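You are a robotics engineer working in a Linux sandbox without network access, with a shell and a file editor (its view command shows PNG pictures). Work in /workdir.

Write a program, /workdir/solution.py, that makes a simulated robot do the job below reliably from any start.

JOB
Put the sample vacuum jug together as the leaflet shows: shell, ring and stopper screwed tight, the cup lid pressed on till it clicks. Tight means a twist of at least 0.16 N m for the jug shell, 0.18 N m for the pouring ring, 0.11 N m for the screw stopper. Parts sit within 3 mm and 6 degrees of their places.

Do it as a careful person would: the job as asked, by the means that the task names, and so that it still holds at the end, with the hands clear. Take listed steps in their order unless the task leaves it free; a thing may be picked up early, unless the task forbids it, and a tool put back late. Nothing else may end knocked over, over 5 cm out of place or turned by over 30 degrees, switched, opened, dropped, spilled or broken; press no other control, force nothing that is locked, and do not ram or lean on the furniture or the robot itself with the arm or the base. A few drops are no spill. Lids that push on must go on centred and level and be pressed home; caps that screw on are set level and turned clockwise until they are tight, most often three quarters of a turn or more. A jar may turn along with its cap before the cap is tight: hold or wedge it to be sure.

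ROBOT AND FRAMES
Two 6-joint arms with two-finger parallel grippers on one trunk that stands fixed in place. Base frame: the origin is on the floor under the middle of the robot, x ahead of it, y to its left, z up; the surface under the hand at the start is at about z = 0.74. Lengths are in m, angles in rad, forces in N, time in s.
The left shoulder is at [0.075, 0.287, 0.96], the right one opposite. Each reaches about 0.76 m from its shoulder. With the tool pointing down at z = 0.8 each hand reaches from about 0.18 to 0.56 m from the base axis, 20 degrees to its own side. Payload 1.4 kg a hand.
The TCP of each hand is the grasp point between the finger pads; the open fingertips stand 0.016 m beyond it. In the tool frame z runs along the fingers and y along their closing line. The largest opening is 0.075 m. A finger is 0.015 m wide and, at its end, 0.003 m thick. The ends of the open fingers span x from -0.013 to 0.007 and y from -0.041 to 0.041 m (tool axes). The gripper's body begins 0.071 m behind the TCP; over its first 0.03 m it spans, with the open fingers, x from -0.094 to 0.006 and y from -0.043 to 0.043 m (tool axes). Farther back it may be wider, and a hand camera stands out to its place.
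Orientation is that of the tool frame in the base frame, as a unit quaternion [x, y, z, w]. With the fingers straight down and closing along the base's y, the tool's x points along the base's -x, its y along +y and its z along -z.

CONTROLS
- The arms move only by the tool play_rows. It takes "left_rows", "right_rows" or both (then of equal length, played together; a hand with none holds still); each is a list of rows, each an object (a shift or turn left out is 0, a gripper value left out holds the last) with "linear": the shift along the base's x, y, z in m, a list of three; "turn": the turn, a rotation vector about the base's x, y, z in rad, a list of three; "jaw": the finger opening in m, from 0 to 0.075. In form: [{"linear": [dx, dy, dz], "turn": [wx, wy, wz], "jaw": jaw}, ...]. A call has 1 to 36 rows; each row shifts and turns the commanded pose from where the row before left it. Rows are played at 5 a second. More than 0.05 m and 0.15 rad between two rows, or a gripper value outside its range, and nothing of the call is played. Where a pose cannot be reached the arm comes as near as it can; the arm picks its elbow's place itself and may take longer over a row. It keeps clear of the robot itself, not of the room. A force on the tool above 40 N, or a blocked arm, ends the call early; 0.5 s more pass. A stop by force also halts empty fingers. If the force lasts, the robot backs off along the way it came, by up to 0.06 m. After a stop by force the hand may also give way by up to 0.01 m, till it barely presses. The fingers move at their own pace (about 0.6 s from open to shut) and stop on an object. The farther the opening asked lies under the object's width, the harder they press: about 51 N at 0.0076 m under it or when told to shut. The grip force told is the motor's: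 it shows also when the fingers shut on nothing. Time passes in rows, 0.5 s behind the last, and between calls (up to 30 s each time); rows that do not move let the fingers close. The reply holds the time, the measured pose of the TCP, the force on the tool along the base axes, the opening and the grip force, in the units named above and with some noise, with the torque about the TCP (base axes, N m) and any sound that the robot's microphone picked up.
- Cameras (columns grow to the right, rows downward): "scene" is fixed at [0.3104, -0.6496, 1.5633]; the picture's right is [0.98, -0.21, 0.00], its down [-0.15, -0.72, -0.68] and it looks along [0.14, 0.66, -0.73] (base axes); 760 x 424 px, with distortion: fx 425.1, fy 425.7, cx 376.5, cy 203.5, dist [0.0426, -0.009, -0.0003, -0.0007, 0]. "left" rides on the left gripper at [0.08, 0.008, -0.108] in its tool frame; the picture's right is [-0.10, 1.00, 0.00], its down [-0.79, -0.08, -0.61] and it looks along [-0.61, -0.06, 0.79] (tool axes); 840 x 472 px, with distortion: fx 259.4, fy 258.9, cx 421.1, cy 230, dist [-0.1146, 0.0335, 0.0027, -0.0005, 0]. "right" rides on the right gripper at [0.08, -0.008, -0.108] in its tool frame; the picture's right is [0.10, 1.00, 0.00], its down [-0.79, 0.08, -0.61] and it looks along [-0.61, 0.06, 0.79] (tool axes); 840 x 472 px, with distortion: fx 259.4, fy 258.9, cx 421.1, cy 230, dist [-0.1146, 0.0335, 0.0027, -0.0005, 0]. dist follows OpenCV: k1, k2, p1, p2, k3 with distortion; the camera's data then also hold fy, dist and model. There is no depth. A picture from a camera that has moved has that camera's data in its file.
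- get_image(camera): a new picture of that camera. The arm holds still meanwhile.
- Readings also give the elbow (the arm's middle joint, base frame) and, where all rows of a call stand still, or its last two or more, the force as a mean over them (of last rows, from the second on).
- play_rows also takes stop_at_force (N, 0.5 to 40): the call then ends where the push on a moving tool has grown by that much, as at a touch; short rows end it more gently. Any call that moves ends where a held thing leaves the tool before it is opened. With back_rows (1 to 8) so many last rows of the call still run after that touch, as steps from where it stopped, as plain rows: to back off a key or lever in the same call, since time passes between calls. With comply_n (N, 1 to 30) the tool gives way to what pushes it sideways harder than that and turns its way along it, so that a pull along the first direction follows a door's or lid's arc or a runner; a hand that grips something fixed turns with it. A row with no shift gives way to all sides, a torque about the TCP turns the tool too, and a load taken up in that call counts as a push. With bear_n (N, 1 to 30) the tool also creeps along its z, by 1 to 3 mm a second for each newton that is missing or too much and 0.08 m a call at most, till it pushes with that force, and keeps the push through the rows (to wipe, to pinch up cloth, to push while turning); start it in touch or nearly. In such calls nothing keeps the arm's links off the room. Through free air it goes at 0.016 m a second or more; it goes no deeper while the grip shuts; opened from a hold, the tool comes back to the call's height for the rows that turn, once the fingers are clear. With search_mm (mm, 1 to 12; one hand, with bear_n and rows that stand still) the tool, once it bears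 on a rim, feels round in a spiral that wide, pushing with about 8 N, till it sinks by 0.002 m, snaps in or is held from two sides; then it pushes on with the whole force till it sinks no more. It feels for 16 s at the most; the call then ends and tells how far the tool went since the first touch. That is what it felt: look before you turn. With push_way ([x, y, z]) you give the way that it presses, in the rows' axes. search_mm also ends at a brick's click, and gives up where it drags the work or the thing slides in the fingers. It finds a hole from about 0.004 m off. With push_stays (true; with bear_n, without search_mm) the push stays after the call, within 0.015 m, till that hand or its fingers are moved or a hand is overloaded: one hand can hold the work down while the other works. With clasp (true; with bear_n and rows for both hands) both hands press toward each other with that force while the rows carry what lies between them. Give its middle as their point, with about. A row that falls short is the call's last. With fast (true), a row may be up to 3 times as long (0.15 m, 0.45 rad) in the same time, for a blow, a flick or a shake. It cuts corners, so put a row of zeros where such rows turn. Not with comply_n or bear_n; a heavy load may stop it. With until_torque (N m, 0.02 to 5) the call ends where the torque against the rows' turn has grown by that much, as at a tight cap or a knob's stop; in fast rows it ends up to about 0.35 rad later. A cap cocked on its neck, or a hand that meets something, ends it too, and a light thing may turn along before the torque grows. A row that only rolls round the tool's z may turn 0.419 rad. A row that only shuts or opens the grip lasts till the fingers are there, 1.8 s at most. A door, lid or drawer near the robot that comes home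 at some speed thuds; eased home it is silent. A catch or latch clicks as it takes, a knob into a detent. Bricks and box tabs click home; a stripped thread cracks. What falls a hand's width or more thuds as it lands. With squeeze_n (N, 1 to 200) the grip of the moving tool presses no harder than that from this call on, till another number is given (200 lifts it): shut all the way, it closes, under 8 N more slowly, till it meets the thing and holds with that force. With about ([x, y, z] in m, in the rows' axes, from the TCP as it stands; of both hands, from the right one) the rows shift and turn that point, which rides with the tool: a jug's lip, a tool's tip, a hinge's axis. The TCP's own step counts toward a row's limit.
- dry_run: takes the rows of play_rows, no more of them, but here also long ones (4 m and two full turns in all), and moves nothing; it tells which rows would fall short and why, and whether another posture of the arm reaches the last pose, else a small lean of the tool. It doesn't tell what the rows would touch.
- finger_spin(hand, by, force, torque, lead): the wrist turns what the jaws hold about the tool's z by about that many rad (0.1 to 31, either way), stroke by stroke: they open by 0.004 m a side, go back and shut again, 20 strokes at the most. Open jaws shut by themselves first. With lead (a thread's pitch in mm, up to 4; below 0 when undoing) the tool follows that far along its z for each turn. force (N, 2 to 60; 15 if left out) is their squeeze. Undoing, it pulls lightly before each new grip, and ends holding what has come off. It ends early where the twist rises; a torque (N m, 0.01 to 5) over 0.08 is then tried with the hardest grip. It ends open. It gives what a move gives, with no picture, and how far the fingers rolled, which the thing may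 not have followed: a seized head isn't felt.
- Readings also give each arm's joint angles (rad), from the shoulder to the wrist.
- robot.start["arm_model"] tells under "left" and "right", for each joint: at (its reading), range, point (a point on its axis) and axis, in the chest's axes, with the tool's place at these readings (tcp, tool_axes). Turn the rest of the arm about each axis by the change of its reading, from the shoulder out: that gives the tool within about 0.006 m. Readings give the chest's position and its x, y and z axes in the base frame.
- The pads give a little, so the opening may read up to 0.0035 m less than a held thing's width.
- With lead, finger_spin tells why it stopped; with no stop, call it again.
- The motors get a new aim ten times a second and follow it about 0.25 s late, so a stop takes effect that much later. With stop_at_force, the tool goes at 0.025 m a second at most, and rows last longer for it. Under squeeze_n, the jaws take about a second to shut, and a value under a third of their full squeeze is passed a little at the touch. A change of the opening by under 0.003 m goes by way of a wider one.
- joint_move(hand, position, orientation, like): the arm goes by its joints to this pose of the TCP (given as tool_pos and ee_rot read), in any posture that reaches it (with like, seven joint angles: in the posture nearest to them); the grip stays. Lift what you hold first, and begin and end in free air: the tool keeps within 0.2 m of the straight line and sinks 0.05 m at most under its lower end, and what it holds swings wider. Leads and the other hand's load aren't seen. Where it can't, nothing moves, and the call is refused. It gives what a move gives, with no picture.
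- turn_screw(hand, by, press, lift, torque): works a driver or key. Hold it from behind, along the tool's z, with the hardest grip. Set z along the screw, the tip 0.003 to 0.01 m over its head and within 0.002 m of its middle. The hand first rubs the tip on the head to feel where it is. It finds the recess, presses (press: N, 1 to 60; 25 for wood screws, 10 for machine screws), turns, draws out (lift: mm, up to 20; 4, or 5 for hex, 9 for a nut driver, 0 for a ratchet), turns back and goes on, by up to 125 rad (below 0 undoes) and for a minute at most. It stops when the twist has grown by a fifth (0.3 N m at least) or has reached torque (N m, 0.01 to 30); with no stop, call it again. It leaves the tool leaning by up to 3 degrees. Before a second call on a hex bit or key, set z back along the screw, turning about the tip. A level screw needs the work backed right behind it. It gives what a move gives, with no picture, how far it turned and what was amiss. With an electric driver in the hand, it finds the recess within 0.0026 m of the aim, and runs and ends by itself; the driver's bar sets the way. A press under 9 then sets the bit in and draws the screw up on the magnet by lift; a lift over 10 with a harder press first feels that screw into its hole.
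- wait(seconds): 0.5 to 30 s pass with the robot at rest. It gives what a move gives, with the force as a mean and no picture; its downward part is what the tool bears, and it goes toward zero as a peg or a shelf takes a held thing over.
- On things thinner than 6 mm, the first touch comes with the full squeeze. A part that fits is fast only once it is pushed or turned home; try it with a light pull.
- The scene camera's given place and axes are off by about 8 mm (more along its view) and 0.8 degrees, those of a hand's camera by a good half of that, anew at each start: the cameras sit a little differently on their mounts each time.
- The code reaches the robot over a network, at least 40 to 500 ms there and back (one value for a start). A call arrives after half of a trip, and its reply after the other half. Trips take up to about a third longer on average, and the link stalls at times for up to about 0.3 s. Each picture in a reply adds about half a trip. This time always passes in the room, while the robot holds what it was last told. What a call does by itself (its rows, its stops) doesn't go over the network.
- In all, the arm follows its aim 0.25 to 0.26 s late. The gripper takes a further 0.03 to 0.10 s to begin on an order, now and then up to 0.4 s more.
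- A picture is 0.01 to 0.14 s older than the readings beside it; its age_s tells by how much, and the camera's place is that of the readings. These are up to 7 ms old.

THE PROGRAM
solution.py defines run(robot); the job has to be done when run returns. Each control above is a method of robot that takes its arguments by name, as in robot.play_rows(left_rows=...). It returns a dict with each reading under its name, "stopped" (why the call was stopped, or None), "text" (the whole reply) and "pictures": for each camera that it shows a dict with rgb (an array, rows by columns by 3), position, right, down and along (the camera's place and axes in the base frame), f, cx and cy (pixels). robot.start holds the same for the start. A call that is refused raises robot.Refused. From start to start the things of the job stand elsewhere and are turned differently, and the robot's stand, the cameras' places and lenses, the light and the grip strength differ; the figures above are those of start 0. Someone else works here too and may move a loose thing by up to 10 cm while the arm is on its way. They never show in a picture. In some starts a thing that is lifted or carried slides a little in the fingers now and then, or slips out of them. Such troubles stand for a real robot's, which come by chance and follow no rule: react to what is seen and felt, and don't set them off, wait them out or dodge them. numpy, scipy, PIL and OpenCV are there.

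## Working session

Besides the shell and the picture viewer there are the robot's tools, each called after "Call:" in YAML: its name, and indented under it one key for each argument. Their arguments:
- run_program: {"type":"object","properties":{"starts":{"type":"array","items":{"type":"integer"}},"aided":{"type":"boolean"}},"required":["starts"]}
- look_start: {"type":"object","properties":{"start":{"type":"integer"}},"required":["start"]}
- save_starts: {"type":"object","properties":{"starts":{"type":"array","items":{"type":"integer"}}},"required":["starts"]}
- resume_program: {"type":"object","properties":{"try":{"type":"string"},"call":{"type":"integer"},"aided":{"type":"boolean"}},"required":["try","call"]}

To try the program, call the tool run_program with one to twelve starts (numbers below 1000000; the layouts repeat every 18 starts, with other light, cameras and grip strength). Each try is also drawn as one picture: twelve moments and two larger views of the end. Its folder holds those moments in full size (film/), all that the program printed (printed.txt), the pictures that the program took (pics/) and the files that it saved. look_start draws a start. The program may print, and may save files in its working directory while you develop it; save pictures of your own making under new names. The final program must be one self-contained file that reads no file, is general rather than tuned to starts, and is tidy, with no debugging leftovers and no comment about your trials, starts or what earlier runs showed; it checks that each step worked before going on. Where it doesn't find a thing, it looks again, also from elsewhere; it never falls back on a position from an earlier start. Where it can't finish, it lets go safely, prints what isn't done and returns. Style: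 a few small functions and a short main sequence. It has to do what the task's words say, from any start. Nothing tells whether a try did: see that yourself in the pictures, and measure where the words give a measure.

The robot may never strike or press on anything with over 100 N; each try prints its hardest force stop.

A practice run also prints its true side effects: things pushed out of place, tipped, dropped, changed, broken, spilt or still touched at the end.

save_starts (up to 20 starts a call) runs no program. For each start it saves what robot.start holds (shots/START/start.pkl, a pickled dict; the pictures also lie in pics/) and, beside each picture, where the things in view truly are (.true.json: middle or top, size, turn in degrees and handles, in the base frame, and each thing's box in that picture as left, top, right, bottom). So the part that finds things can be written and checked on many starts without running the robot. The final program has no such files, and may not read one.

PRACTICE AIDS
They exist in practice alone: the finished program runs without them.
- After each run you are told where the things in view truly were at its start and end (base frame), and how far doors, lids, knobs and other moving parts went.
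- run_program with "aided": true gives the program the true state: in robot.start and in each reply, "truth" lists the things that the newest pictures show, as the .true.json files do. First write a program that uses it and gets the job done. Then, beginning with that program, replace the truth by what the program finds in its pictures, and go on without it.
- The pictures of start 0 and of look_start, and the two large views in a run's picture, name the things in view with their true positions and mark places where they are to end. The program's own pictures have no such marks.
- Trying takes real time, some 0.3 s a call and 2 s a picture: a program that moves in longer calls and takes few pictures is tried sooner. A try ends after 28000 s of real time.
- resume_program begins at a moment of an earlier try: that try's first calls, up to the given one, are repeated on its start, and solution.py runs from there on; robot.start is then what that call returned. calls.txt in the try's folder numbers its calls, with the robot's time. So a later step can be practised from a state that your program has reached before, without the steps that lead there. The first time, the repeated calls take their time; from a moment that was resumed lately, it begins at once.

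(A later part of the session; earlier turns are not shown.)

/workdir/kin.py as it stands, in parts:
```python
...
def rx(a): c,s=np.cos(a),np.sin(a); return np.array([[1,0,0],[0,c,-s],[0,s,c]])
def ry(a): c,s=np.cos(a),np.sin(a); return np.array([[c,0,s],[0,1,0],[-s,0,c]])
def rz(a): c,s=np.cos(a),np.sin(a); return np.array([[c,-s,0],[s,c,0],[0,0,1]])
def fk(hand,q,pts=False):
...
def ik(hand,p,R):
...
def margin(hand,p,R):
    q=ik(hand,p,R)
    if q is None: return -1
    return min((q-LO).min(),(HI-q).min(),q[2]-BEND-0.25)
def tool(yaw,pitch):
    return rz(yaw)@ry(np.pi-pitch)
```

View /workdir/runs/002_start0/film.png

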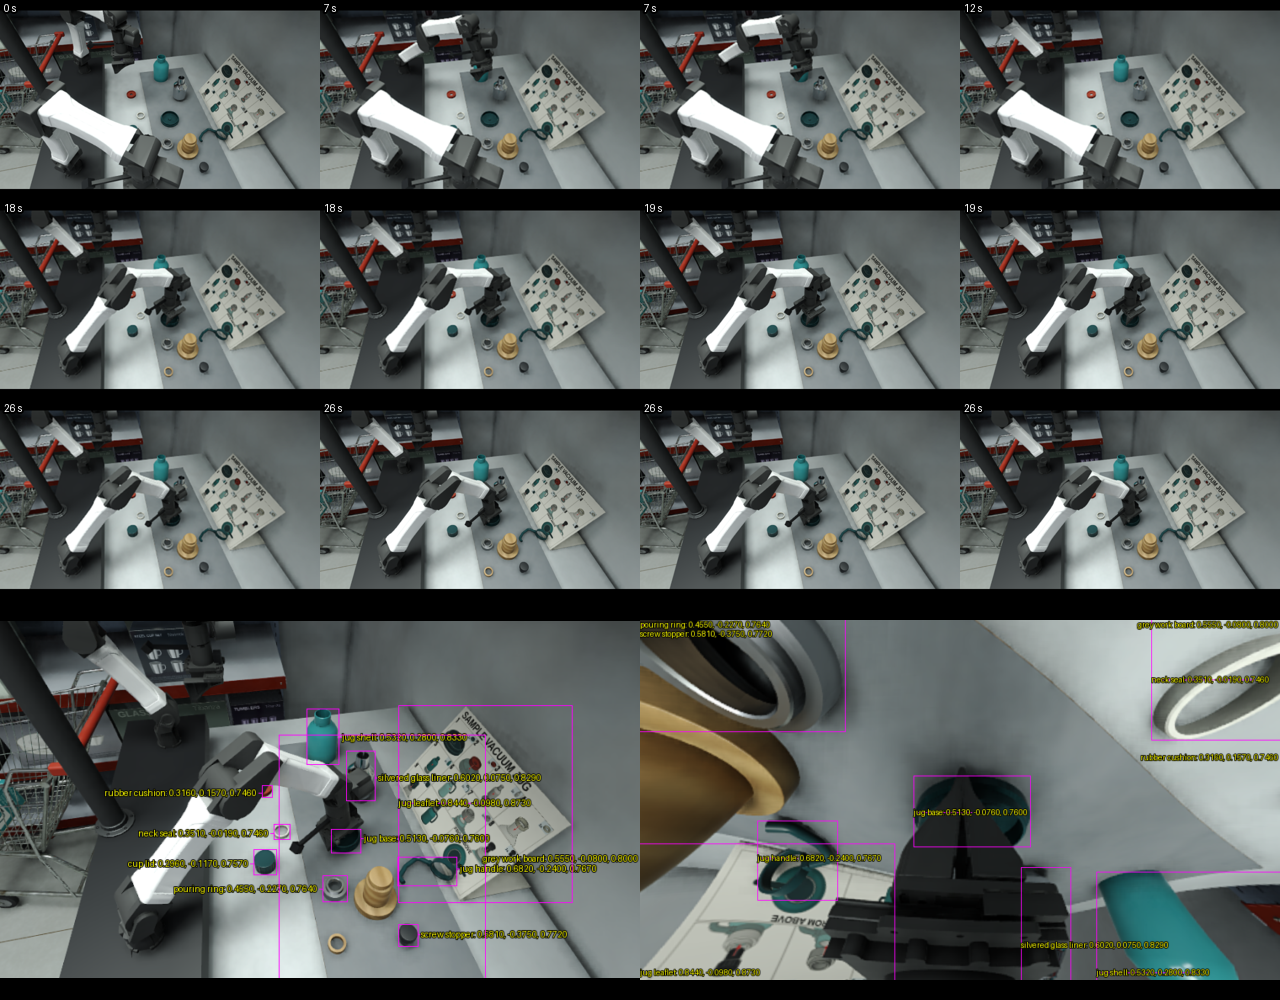

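```bash
cd /workdir; cat > mont.py <<'E'
import sys,cv2,numpy as np
def mont(ims,cols=2,out='v/m.png',scale=1):
    h=max(i.shape[0] for i in ims); w=max(i.shape[1] for i in ims)
    ims=[cv2.copyMakeBorder(i,0,h-i.shape[0],0,w-i.shape[1],0) for i in ims]
    while len(ims)%cols: ims.append(np.zeros_like(ims[0]))
    m=np.vstack([np.hstack(ims[i:i+cols]) for i in range(0,len(ims),cols)])
    if scale!=1: m=cv2.resize(m,None,fx=scale,fy=scale,interpolation=cv2.INTER_CUBIC if scale>1 else cv2.INTER_AREA)
    cv2.imwrite('/workdir/'+out,m)
if __name__=='__main__':
    ims=[]
    for f in sys.argv[3:]:
        im=cv2.imread(f); cv2.putText(im,f.split('/')[-1][:-4],(5,20),0,0.7,(0,255,255),2); ims.append(im)
    mont(ims,int(sys.argv[1]),scale=float(sys.argv[2]))
E
cd runs/002_start0/pics; python3 /workdir/mont.py 2 1 010_left.png 015_right.png 018_right.png 021_right.png
```

```text
(no output)
```

View /workdir/v/m.png

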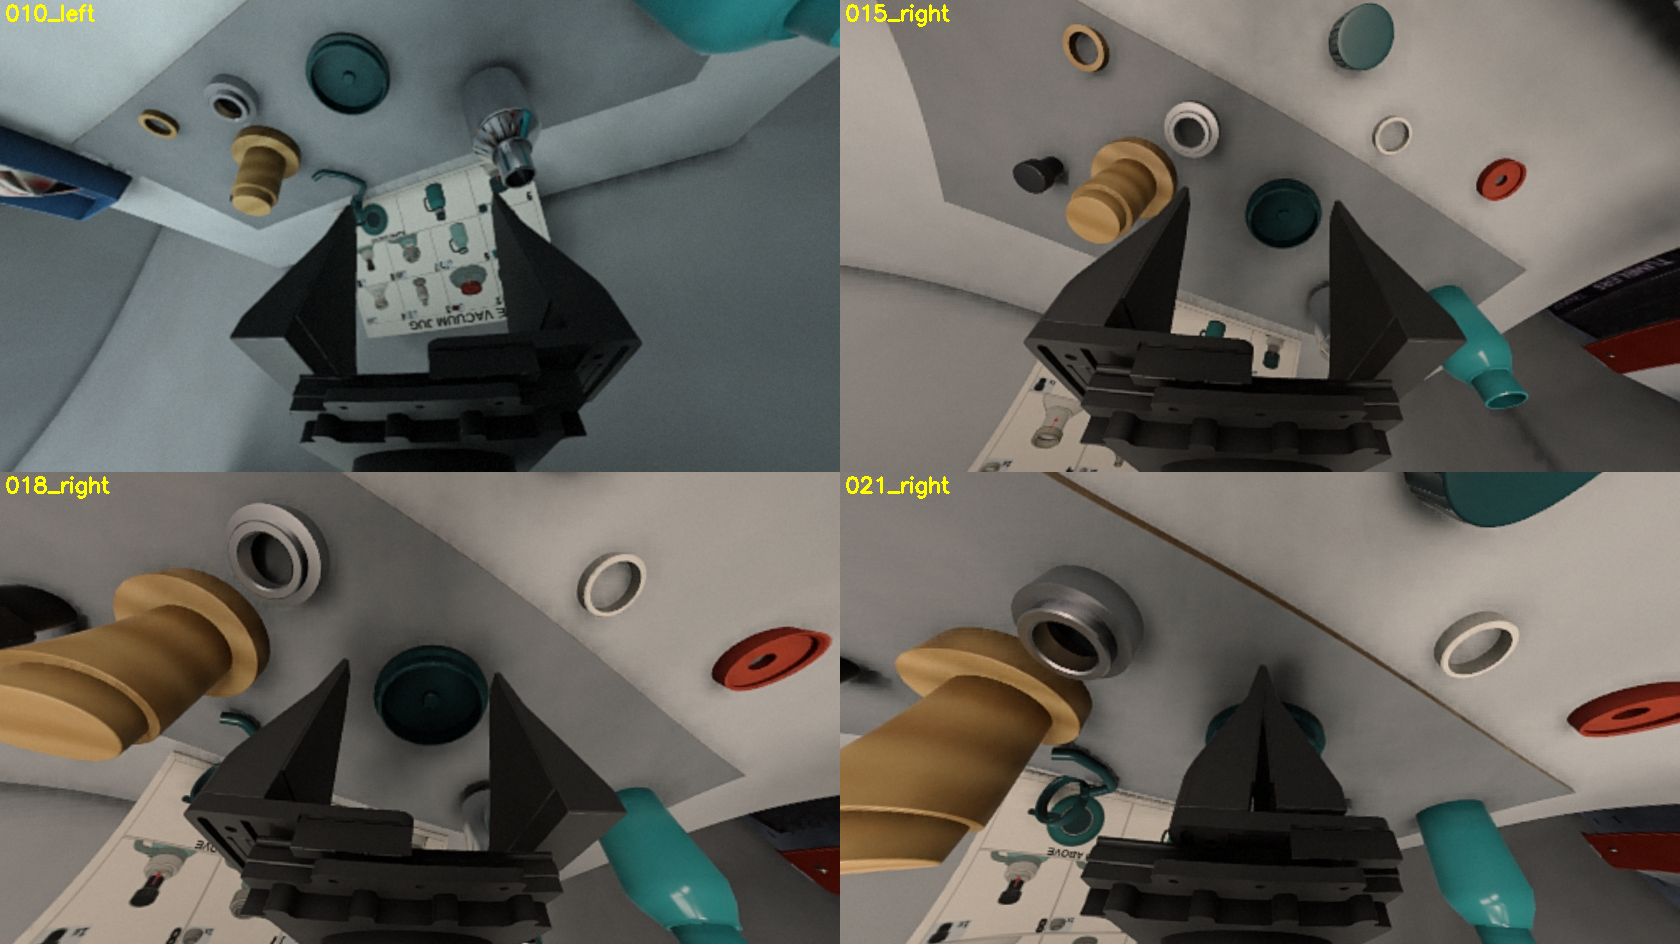

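```bash
cd /workdir; cat > lib0.py <<'E'
import pickle,time
np.set_printoptions(precision=4,suppress=True,linewidth=200)
LOG=[]
def pose(r,h): return np.array(r[h+'_tool_pos']),Rot.from_quat(r[h+'_ee_rot']).as_matrix()
def rv(R): return Rot.from_matrix(R).as_rotvec()
def qof(r,h): return np.delete(r[h+'_joint angles'],2)
class Arm:
    def __init__(s,robot,h):
        s.robot,s.h=robot,h; s.r=robot.start; s.p,s.R=pose(s.r,h); s.prev=qof(s.r,h)
    def play(s,path,jaw=None,still=0,show=True,**kw):
        rows=[]; p,R=s.p,s.R
        for a,A in path:
            row={'linear':list(a-p),'turn':list(rv(A@R.T))}; p,R=a,A
            if jaw is not None: row['jaw']=jaw
            rows.append(row)
        rows+=[{}]*still
        s.prev=qof(s.r,s.h)
        for i in range(0,len(rows),36):
            s.r=s.robot.play_rows(**{s.h+'_rows':rows[i:i+36]},**kw)
            if s.r['stopped']: break
        s.p,s.R=p,R
        if show: s.show()
        if s.r['stopped']: s.p,s.R=pose(s.r,s.h)
        return s.r
    def go(s,p=None,R=None,jaw=None,step=0.03,astep=0.12,**kw):
        p=s.p if p is None else np.array(p,float); R=s.R if R is None else R
        d=p-s.p; w=rv(R@s.R.T); n=int(max(1,np.ceil(np.linalg.norm(d)/step),np.ceil(np.linalg.norm(w)/astep)))
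        path=[(s.p+d*k/n,Rot.from_rotvec(w*k/n).as_matrix()@s.R) for k in range(1,n+1)]
        if min(margin(s.h,*x) for x in path)<0: print('UNREACHABLE',p)
        return s.play(path,jaw,**kw)
    def goq(s,p,R,jaw=None,**kw):
        q0,q1=ik(s.h,s.p,s.R),ik(s.h,np.array(p,float),R)
        for n in range(1,200):
            P=[fk(s.h,q0+(q1-q0)*k/n) for k in range(n+1)]
            if all(np.linalg.norm(a[0]-b[0])<0.04 and np.linalg.norm(rv(a[1]@b[1].T))<0.14 for a,b in zip(P,P[1:])): break
        return s.play(P[1:],jaw,**kw)
    def show(s,t=''):
        mp,mR=pose(s.r,s.h); r=s.r; h=s.h
        print(t,h[0],'t%.1f'%r['clock'],'at',mp,'err',((mp-s.p)*1000).round(1),np.degrees(rv(mR@s.R.T)).round(1),'F',r[h+'_contact_force'],'M',r[h+'_moment'],'w',r[h+'_width'],r[h+'_grasp_force'],r['stopped'] or '',file=OUT,flush=True)
    def snap(s,tag='',cam=None):
        cam=cam or s.h
        r=s.robot.get_image(camera=cam)
        LOG.append(dict(tag=tag,cam=cam,pic=r['pictures'][cam],truth=r.get('truth'),q=qof(s.r,s.h),prev=s.prev,read={k:v for k,v in s.r.items() if k not in('pictures','truth','text')}))
        return r
OUT=open('out.txt','w')
def save(): pickle.dump(LOG,open('log.pkl','wb'))
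E
cat > e2.py <<'E'
def run(robot):
    t0=time.time()
    L,R=Arm(robot,'left'),Arm(robot,'right')
    rng=np.random.default_rng(0)
    L.goq([0.2,0.45,1.0],tool(0.8,0.1),still=1)
    R.goq([0.25,-0.45,1.0],tool(-0.5,0.1),still=1); R.snap('scene','scene')
    for A,s in ((R,-1),(L,1)):
        n=0
        while n<26:
            p=np.array([rng.uniform(0.22,0.55),s*rng.uniform(-0.1,0.35),rng.uniform(0.98,1.08)])
            if n>=20: p=np.array([rng.uniform(0.27,0.38),rng.uniform(-0.12,0.1),rng.uniform(0.82,0.9)])
            az=np.arctan2(p[1]-0.3*s,p[0]-0.06)
            Rm=rz(az)@ry(-rng.uniform(-0.3,0.7 if n<20 else 0.2))@rx(rng.uniform(-0.4,0.4))@rz(rng.uniform(-1.3,1.3))@ry(np.pi)
            if margin(A.h,p,Rm)<0.1: continue
            cam=p+Rm@[0.08,0,-0.108]; d=np.array([0.45,-0.08,0.75])-cam; d/=np.linalg.norm(d)
            if d@(Rm@[-0.3,0,0.95])<0.85 or cam[0]<0.2: continue
            if n==20: A.goq([0.3,0.0,0.97],tool(-s*0.5,0))
            A.goq(p,Rm,still=2); A.snap('cal'); n+=1
        A.go([0.3,0.0,1.0],tool(-s*0.5,0.2))
        if s<0:
            for p,R_ in (([0.62,-0.16,1.02],tool(0.1,0.8)),([0.68,-0.16,1.08],tool(0.2,1.25)),([0.62,-0.06,0.99],tool(0.1,0.9))):
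                if margin(A.h,np.array(p),R_)>0: A.goq(p,R_,still=2); A.snap('leaf')
        A.goq([0.2,0.45*s,1.0],tool(0.8*s,0.1),still=1)
    save(); print(time.time()-t0)
E
cat kin.py lib0.py e2.py > solution.py
```

```text
(no output)
```

Call:
run_program:
  starts: [0]
  aided: true

```text
start 0: the program ran to its end; ended at 183 s after 119 calls; force stops 0; side effects: none; picture: runs/003_start0/film.png
truly, at the start (base frame, m): rubber cushion middle [0.316, 0.157, 0.746], turned 92.0 degrees; silvered glass liner middle [0.602, 0.075, 0.829], turned 104.0 degrees; neck seal middle [0.351, -0.019, 0.746], turned 163.0 degrees; jug handle middle [0.682, -0.24, 0.767], turned 129.0 degrees; jug shell middle [0.532, 0.28, 0.833], turned 169.0 degrees; pouring ring middle [0.455, -0.227, 0.764], turned 115.0 degrees; screw stopper middle [0.581, -0.375, 0.772], turned -136.0 degrees; cup lid middle [0.296, -0.117, 0.757], turned 98.0 degrees; tea towel middle [0.323, -0.597, 0.78], its own corners [[0.295, -0.564, 0.745], [0.418, -0.642, 0.745], [0.387, -0.558, 0.745], [0.222, -0.571, 0.745]], 17% lying open; blue towel tub middle [0.34, -0.615, 0.767], turned -90.0 degrees; jug base middle [0.505, -0.08, 0.76], turned -90.0 degrees; grey work board middle [0.555, -0.08, 0.8], turned -90.0 degrees
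truly, at the end (base frame, m): rubber cushion middle [0.316, 0.157, 0.746], turned 92.0 degrees; silvered glass liner middle [0.602, 0.075, 0.829], turned 104.0 degrees; neck seal middle [0.351, -0.019, 0.746], turned 163.0 degrees; jug handle middle [0.682, -0.24, 0.767], turned 129.0 degrees; jug shell middle [0.532, 0.28, 0.833], turned 169.0 degrees; pouring ring middle [0.455, -0.227, 0.764], turned 115.0 degrees; screw stopper middle [0.581, -0.375, 0.772], turned -136.0 degrees; cup lid middle [0.296, -0.117, 0.757], turned 98.0 degrees; tea towel middle [0.323, -0.597, 0.78], its own corners [[0.295, -0.564, 0.745], [0.418, -0.642, 0.745], [0.387, -0.558, 0.745], [0.222, -0.571, 0.745]], 17% lying open; blue towel tub middle [0.34, -0.615, 0.767], turned -90.0 degrees
143.1881239414215
```

```bash
cd /workdir; ls runs; cut -c1-150 runs/003*/out.txt | head -20
```

```text
002_start0
003_start0
 l t3.3 at [0.2014 0.45   1.0007] err [1.4 0.  0.7] [-0.   0.2  0.1] F [1.0, -0.2, 0.6] M [0.01, -0.02, -0.01] w 0.075 0.0 
 r t5.0 at [ 0.2513 -0.4512  0.9993] err [ 1.3 -1.2 -0.7] [-0.2  0.2  0.6] F [0.5, -0.1, 0.0] M [0.02, -0.03, 0.0] w 0.075 0.0 
 r t8.0 at [ 0.4214 -0.2306  1.0362] err [ 1.2 -2.3  1.8] [-0.4  0.1 -0.1] F [-0.3, 0.3, 0.5] M [0.0, 0.01, -0.04] w 0.075 0.0 
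 r t11.2 at [ 0.4473 -0.0752  0.9956] err [ 0.1 -0.2  2.1] [ 0.4 -0.1 -0.2] F [-0.9, -0.8, 0.2] M [0.03, 0.0, -0.01] w 0.075 0.0 
 r t14.1 at [ 0.4168 -0.0516  1.0164] err [ 0.7  0.5 -2.8] [-0.2  0.7 -0. ] F [0.4, -0.1, -0.6] M [0.02, -0.02, 0.0] w 0.075 0.1 
 r t17.3 at [0.3334 0.0325 1.0241] err [ 2.5  0.1 -0.9] [-0.3 -0.1  0.1] F [0.0, 0.9, 0.0] M [0.05, 0.03, 0.05] w 0.075 0.1 
 r t21.1 at [0.3549 0.0108 0.9907] err [1.4 0.1 1.6] [ 0.3 -0.2 -0.4] F [0.7, 1.4, 0.7] M [0.0, -0.01, -0.05] w 0.075 0.0 
 r t24.7 at [ 0.3656 -0.3297  1.0303] err [ 0.3 -0.1  0.3] [-0.2 -0.1 -0.1] F [1.3, -0.2, 1.3] M [-0.02, 0.03, -0.01] w 0.075 0.2 
 r t27.5 at [ 0.3573 -0.2309  1.0507] err [ 0.5 -0.4 -0.4] [0.2 0.2 0.2] F [0.0, -0.2, 0.5] M [0.0, 0.02, 0.0] w 0.075 0.0 
 r t29.5 at [ 0.3545 -0.3078  0.9848] err [0.4 1.7 0.5] [-0.1 -0.1 -0.1] F [0.0, 0.3, 0.2] M [-0.03, -0.02, 0.05] w 0.075 0.2 
 r t32.5 at [ 0.2525 -0.1592  1.0014] err [1.9 1.2 1.7] [ 0.1 -0.3 -0.4] F [0.4, 0.3, -0.3] M [-0.02, 0.0, 0.02] w 0.075 0.1 
 r t35.8 at [ 0.4658 -0.2825  0.9939] err [0.2 0.8 0. ] [-0.1 -0.2 -0. ] F [-0.9, -0.4, 0.4] M [0.02, -0.03, 0.02] w 0.075 0.1 
 r t38.2 at [ 0.3586 -0.161   0.9923] err [-1.2  2.8  0. ] [-0.1  0.3  0.2] F [0.4, 0.2, -1.1] M [0.0, 0.0, 0.02] w 0.075 0.1 
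 r t40.6 at [ 0.5158 -0.1605  0.9835] err [-0.1  2.  -0.5] [ 0.2 -0.3  0.6] F [-0.2, -0.7, -0.1] M [-0.01, -0.01, 0.02] w 0.075 0.1 
 r t45.4 at [ 0.2833 -0.2883  1.036 ] err [ 0.4  0.  -0.4] [-0.3  0.   0.3] F [0.7, 0.4, 0.4] M [-0.01, 0.04, 0.0] w 0.075 0.1 
 r t49.0 at [ 0.4466 -0.0466  0.9962] err [-3.1  1.  -1.3] [ 0.2  0.1 -0.2] F [0.3, 0.4, 0.6] M [0.0, 0.0, -0.05] w 0.075 0.1 
 r t51.8 at [ 0.4806 -0.1474  1.0044] err [0.1 3.2 2.2] [ 0.7 -0.5  0.2] F [-1.8, -0.8, 0.1] M [0.02, -0.02, -0.01] w 0.075 0.0 
 r t54.6 at [ 0.2783 -0.1619  1.0743] err [ 1.2  2.  -1.5] [-0.2  0.3 -0.2] F [0.7, 0.4, 0.6] M [-0.01, 0.01, 0.0] w 0.075 0.1 
 r t57.2 at [ 0.4396 -0.2426  0.989 ] err [-2.1 -0.4 -2. ] [0.1 0.1 0.6] F [-0.8, 0.2, 0.2] M [-0.03, -0.01, -0.03] w 0.075 0.1 
 r t59.7 at [ 0.4052 -0.0731  1.0433] err [1.  1.2 0.9] [ 0.2 -0.1  0.2] F [0.6, 0.8, 0.2] M [-0.01, -0.05, 0.02] w 0.075 0.2 
```

```bash
cd /workdir; python3 -c "
import pickle,cv2,numpy as np
from mont import mont
L=pickle.load(open('runs/003_start0/log.pkl','rb'))
lf=[l for l in L if l['tag']=='leaf']; print(len(lf))
mont([l['pic']['rgb'][::-1,::-1,::-1].copy() for l in lf],2)
mont([cv2.putText(l['pic']['rgb'][:,:,::-1].copy(),str(i),(5,40),0,1.5,(0,255,255),3) for i,l in enumerate(L) if l['tag']=='cal'][::2],4,'v/m2.png',0.5)
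"
```

```text
3
```

View /workdir/v/m.png

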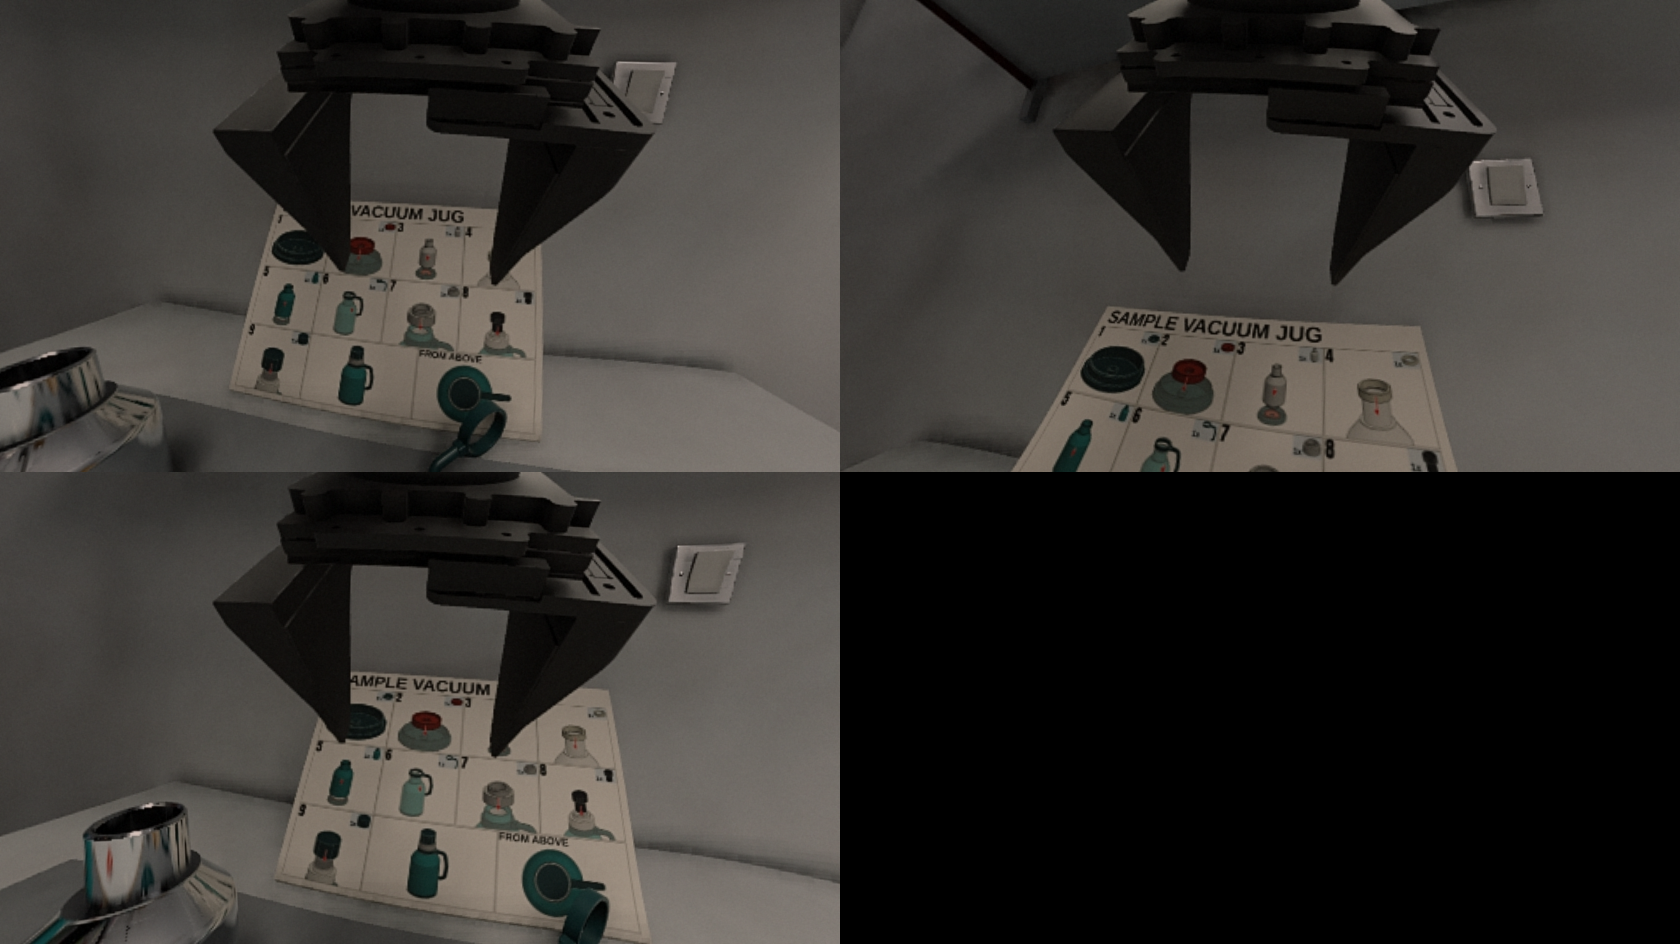

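```bash
cd /workdir; python3 -c "
import pickle,cv2,numpy as np
from mont import mont
L=pickle.load(open('runs/003_start0/log.pkl','rb'))
lf=[l['pic']['rgb'][::-1,::-1,::-1] for l in L if l['tag']=='leaf']
g=lambda a:np.clip(a*1.5,0,255).astype('uint8')
mont([g(lf[1][300:472,220:620]),g(lf[2][270:472,270:670])],1,scale=3.5)
"
```

```text
(no output)
```

View /workdir/v/m.png

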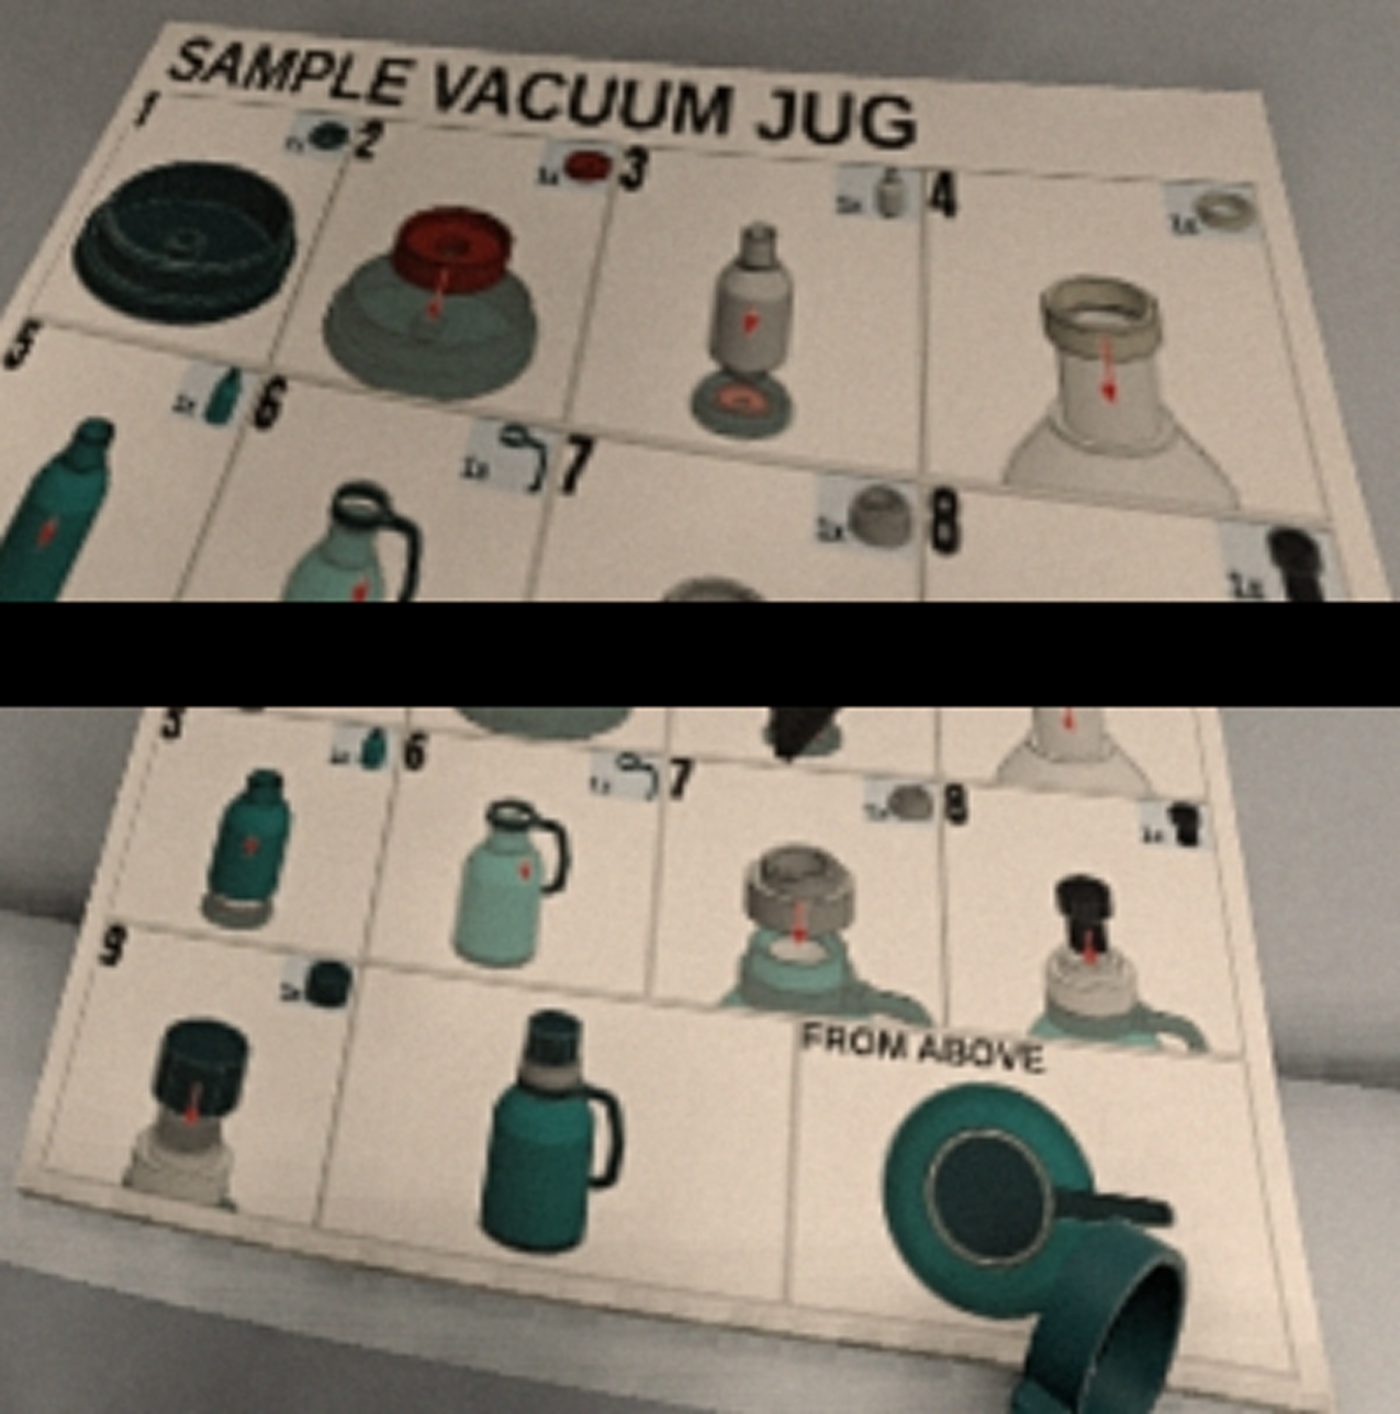

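```bash
cd /workdir
cat > dv.py <<'E'
import numpy as np,cv2,pickle
from kin import *
from mont import mont
np.set_printoptions(precision=4,suppress=True,linewidth=200)
def camof(pic):
    M=np.array([pic['right'],pic['down'],pic['along']],float); u,_,vt=np.linalg.svd(M)
    return np.array(pic['position'],float),(u@vt).T
def pix(pic,X):
    z=np.maximum(X[...,2],1e-3); x=X[...,0]/z; y=X[...,1]/z; r2=x*x+y*y; k1,k2,p1,p2,k3=pic['dist']
    k=1+k1*r2+k2*r2*r2
    return np.stack([pic['f']*(x*k+2*p1*x*y+p2*(r2+2*x*x))+pic['cx'],pic['fy']*(y*k+p1*(r2+2*y*y)+2*p2*x*y)+pic['cy']],-1)
def view(pic,C,R,P,size,n=400,gain=True,lines=None):
    d=np.array(P)-C; D=np.linalg.norm(d); d/=D; r=np.cross(d,[0,0,1.]); r/=np.linalg.norm(r); dn=np.cross(d,r)
    g=(np.arange(n)-n/2+.5)/n*size
    X=np.array(P)+g[None,:,None]*r+g[:,None,None]*dn
    uv=pix(pic,(X-C)@R).astype('f4')
    im=cv2.remap(np.ascontiguousarray(pic['rgb'][:,:,::-1]),uv[...,0],uv[...,1],cv2.INTER_CUBIC)
    if gain: im=(255*(im/255.)**0.7).astype('uint8')
    if lines is not None:
        for col,Q in lines:
            Q=Q-C; Q=Q*(D/(Q@d))[:,None]
            for a,b in zip(Q@r,Q@dn): cv2.circle(im,(int((a/size*n+n/2-.5)*16),int((b/size*n+n/2-.5)*16)),12,col,-1,cv2.LINE_AA,4)
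    return im
E
python3 -c "
from dv import *
L=pickle.load(open('runs/003_start0/log.pkl','rb'))+[dict(pic=r['pictures'][c],cam=c) for t,c,r in pickle.load(open('runs/002_start0/log.pkl','rb'))]
T={'cush':(0.316,0.157,0.746,.1),'seal':(0.351,-0.019,0.746,.08),'ring':(0.455,-0.227,0.764,.11),'cup':(0.296,-0.117,0.757,.1),'base':(0.505,-0.08,0.76,.15),'stop':(0.581,-0.375,0.772,.12),'liner':(0.602,0.075,0.829,.22),'shell':(0.532,0.28,0.833,.24),'handle':(0.682,-0.24,0.767,.18)}
ims=[]
for n,t in T.items():
    c=[]
    for i,l in enumerate(L):
        C,R=camof(l['pic']); X=(np.array(t[:3])-C)@R; u=pix(l['pic'],X)
        if X[2]>0 and 60<u[0]<780 and 40<u[1]<420 and (u[1]<170 or abs(u[0]-420)>250): c.append((X[2],i))
    for _,i in sorted(c)[:3]:
        C,R=camof(L[i]['pic']); ims.append(cv2.putText(view(L[i]['pic'],C,R,t[:3],t[3]*1.1,290),str(i),(5,20),0,.7,(0,255,255),2))
mont(ims,6)
"
```

```text
(no output)
```

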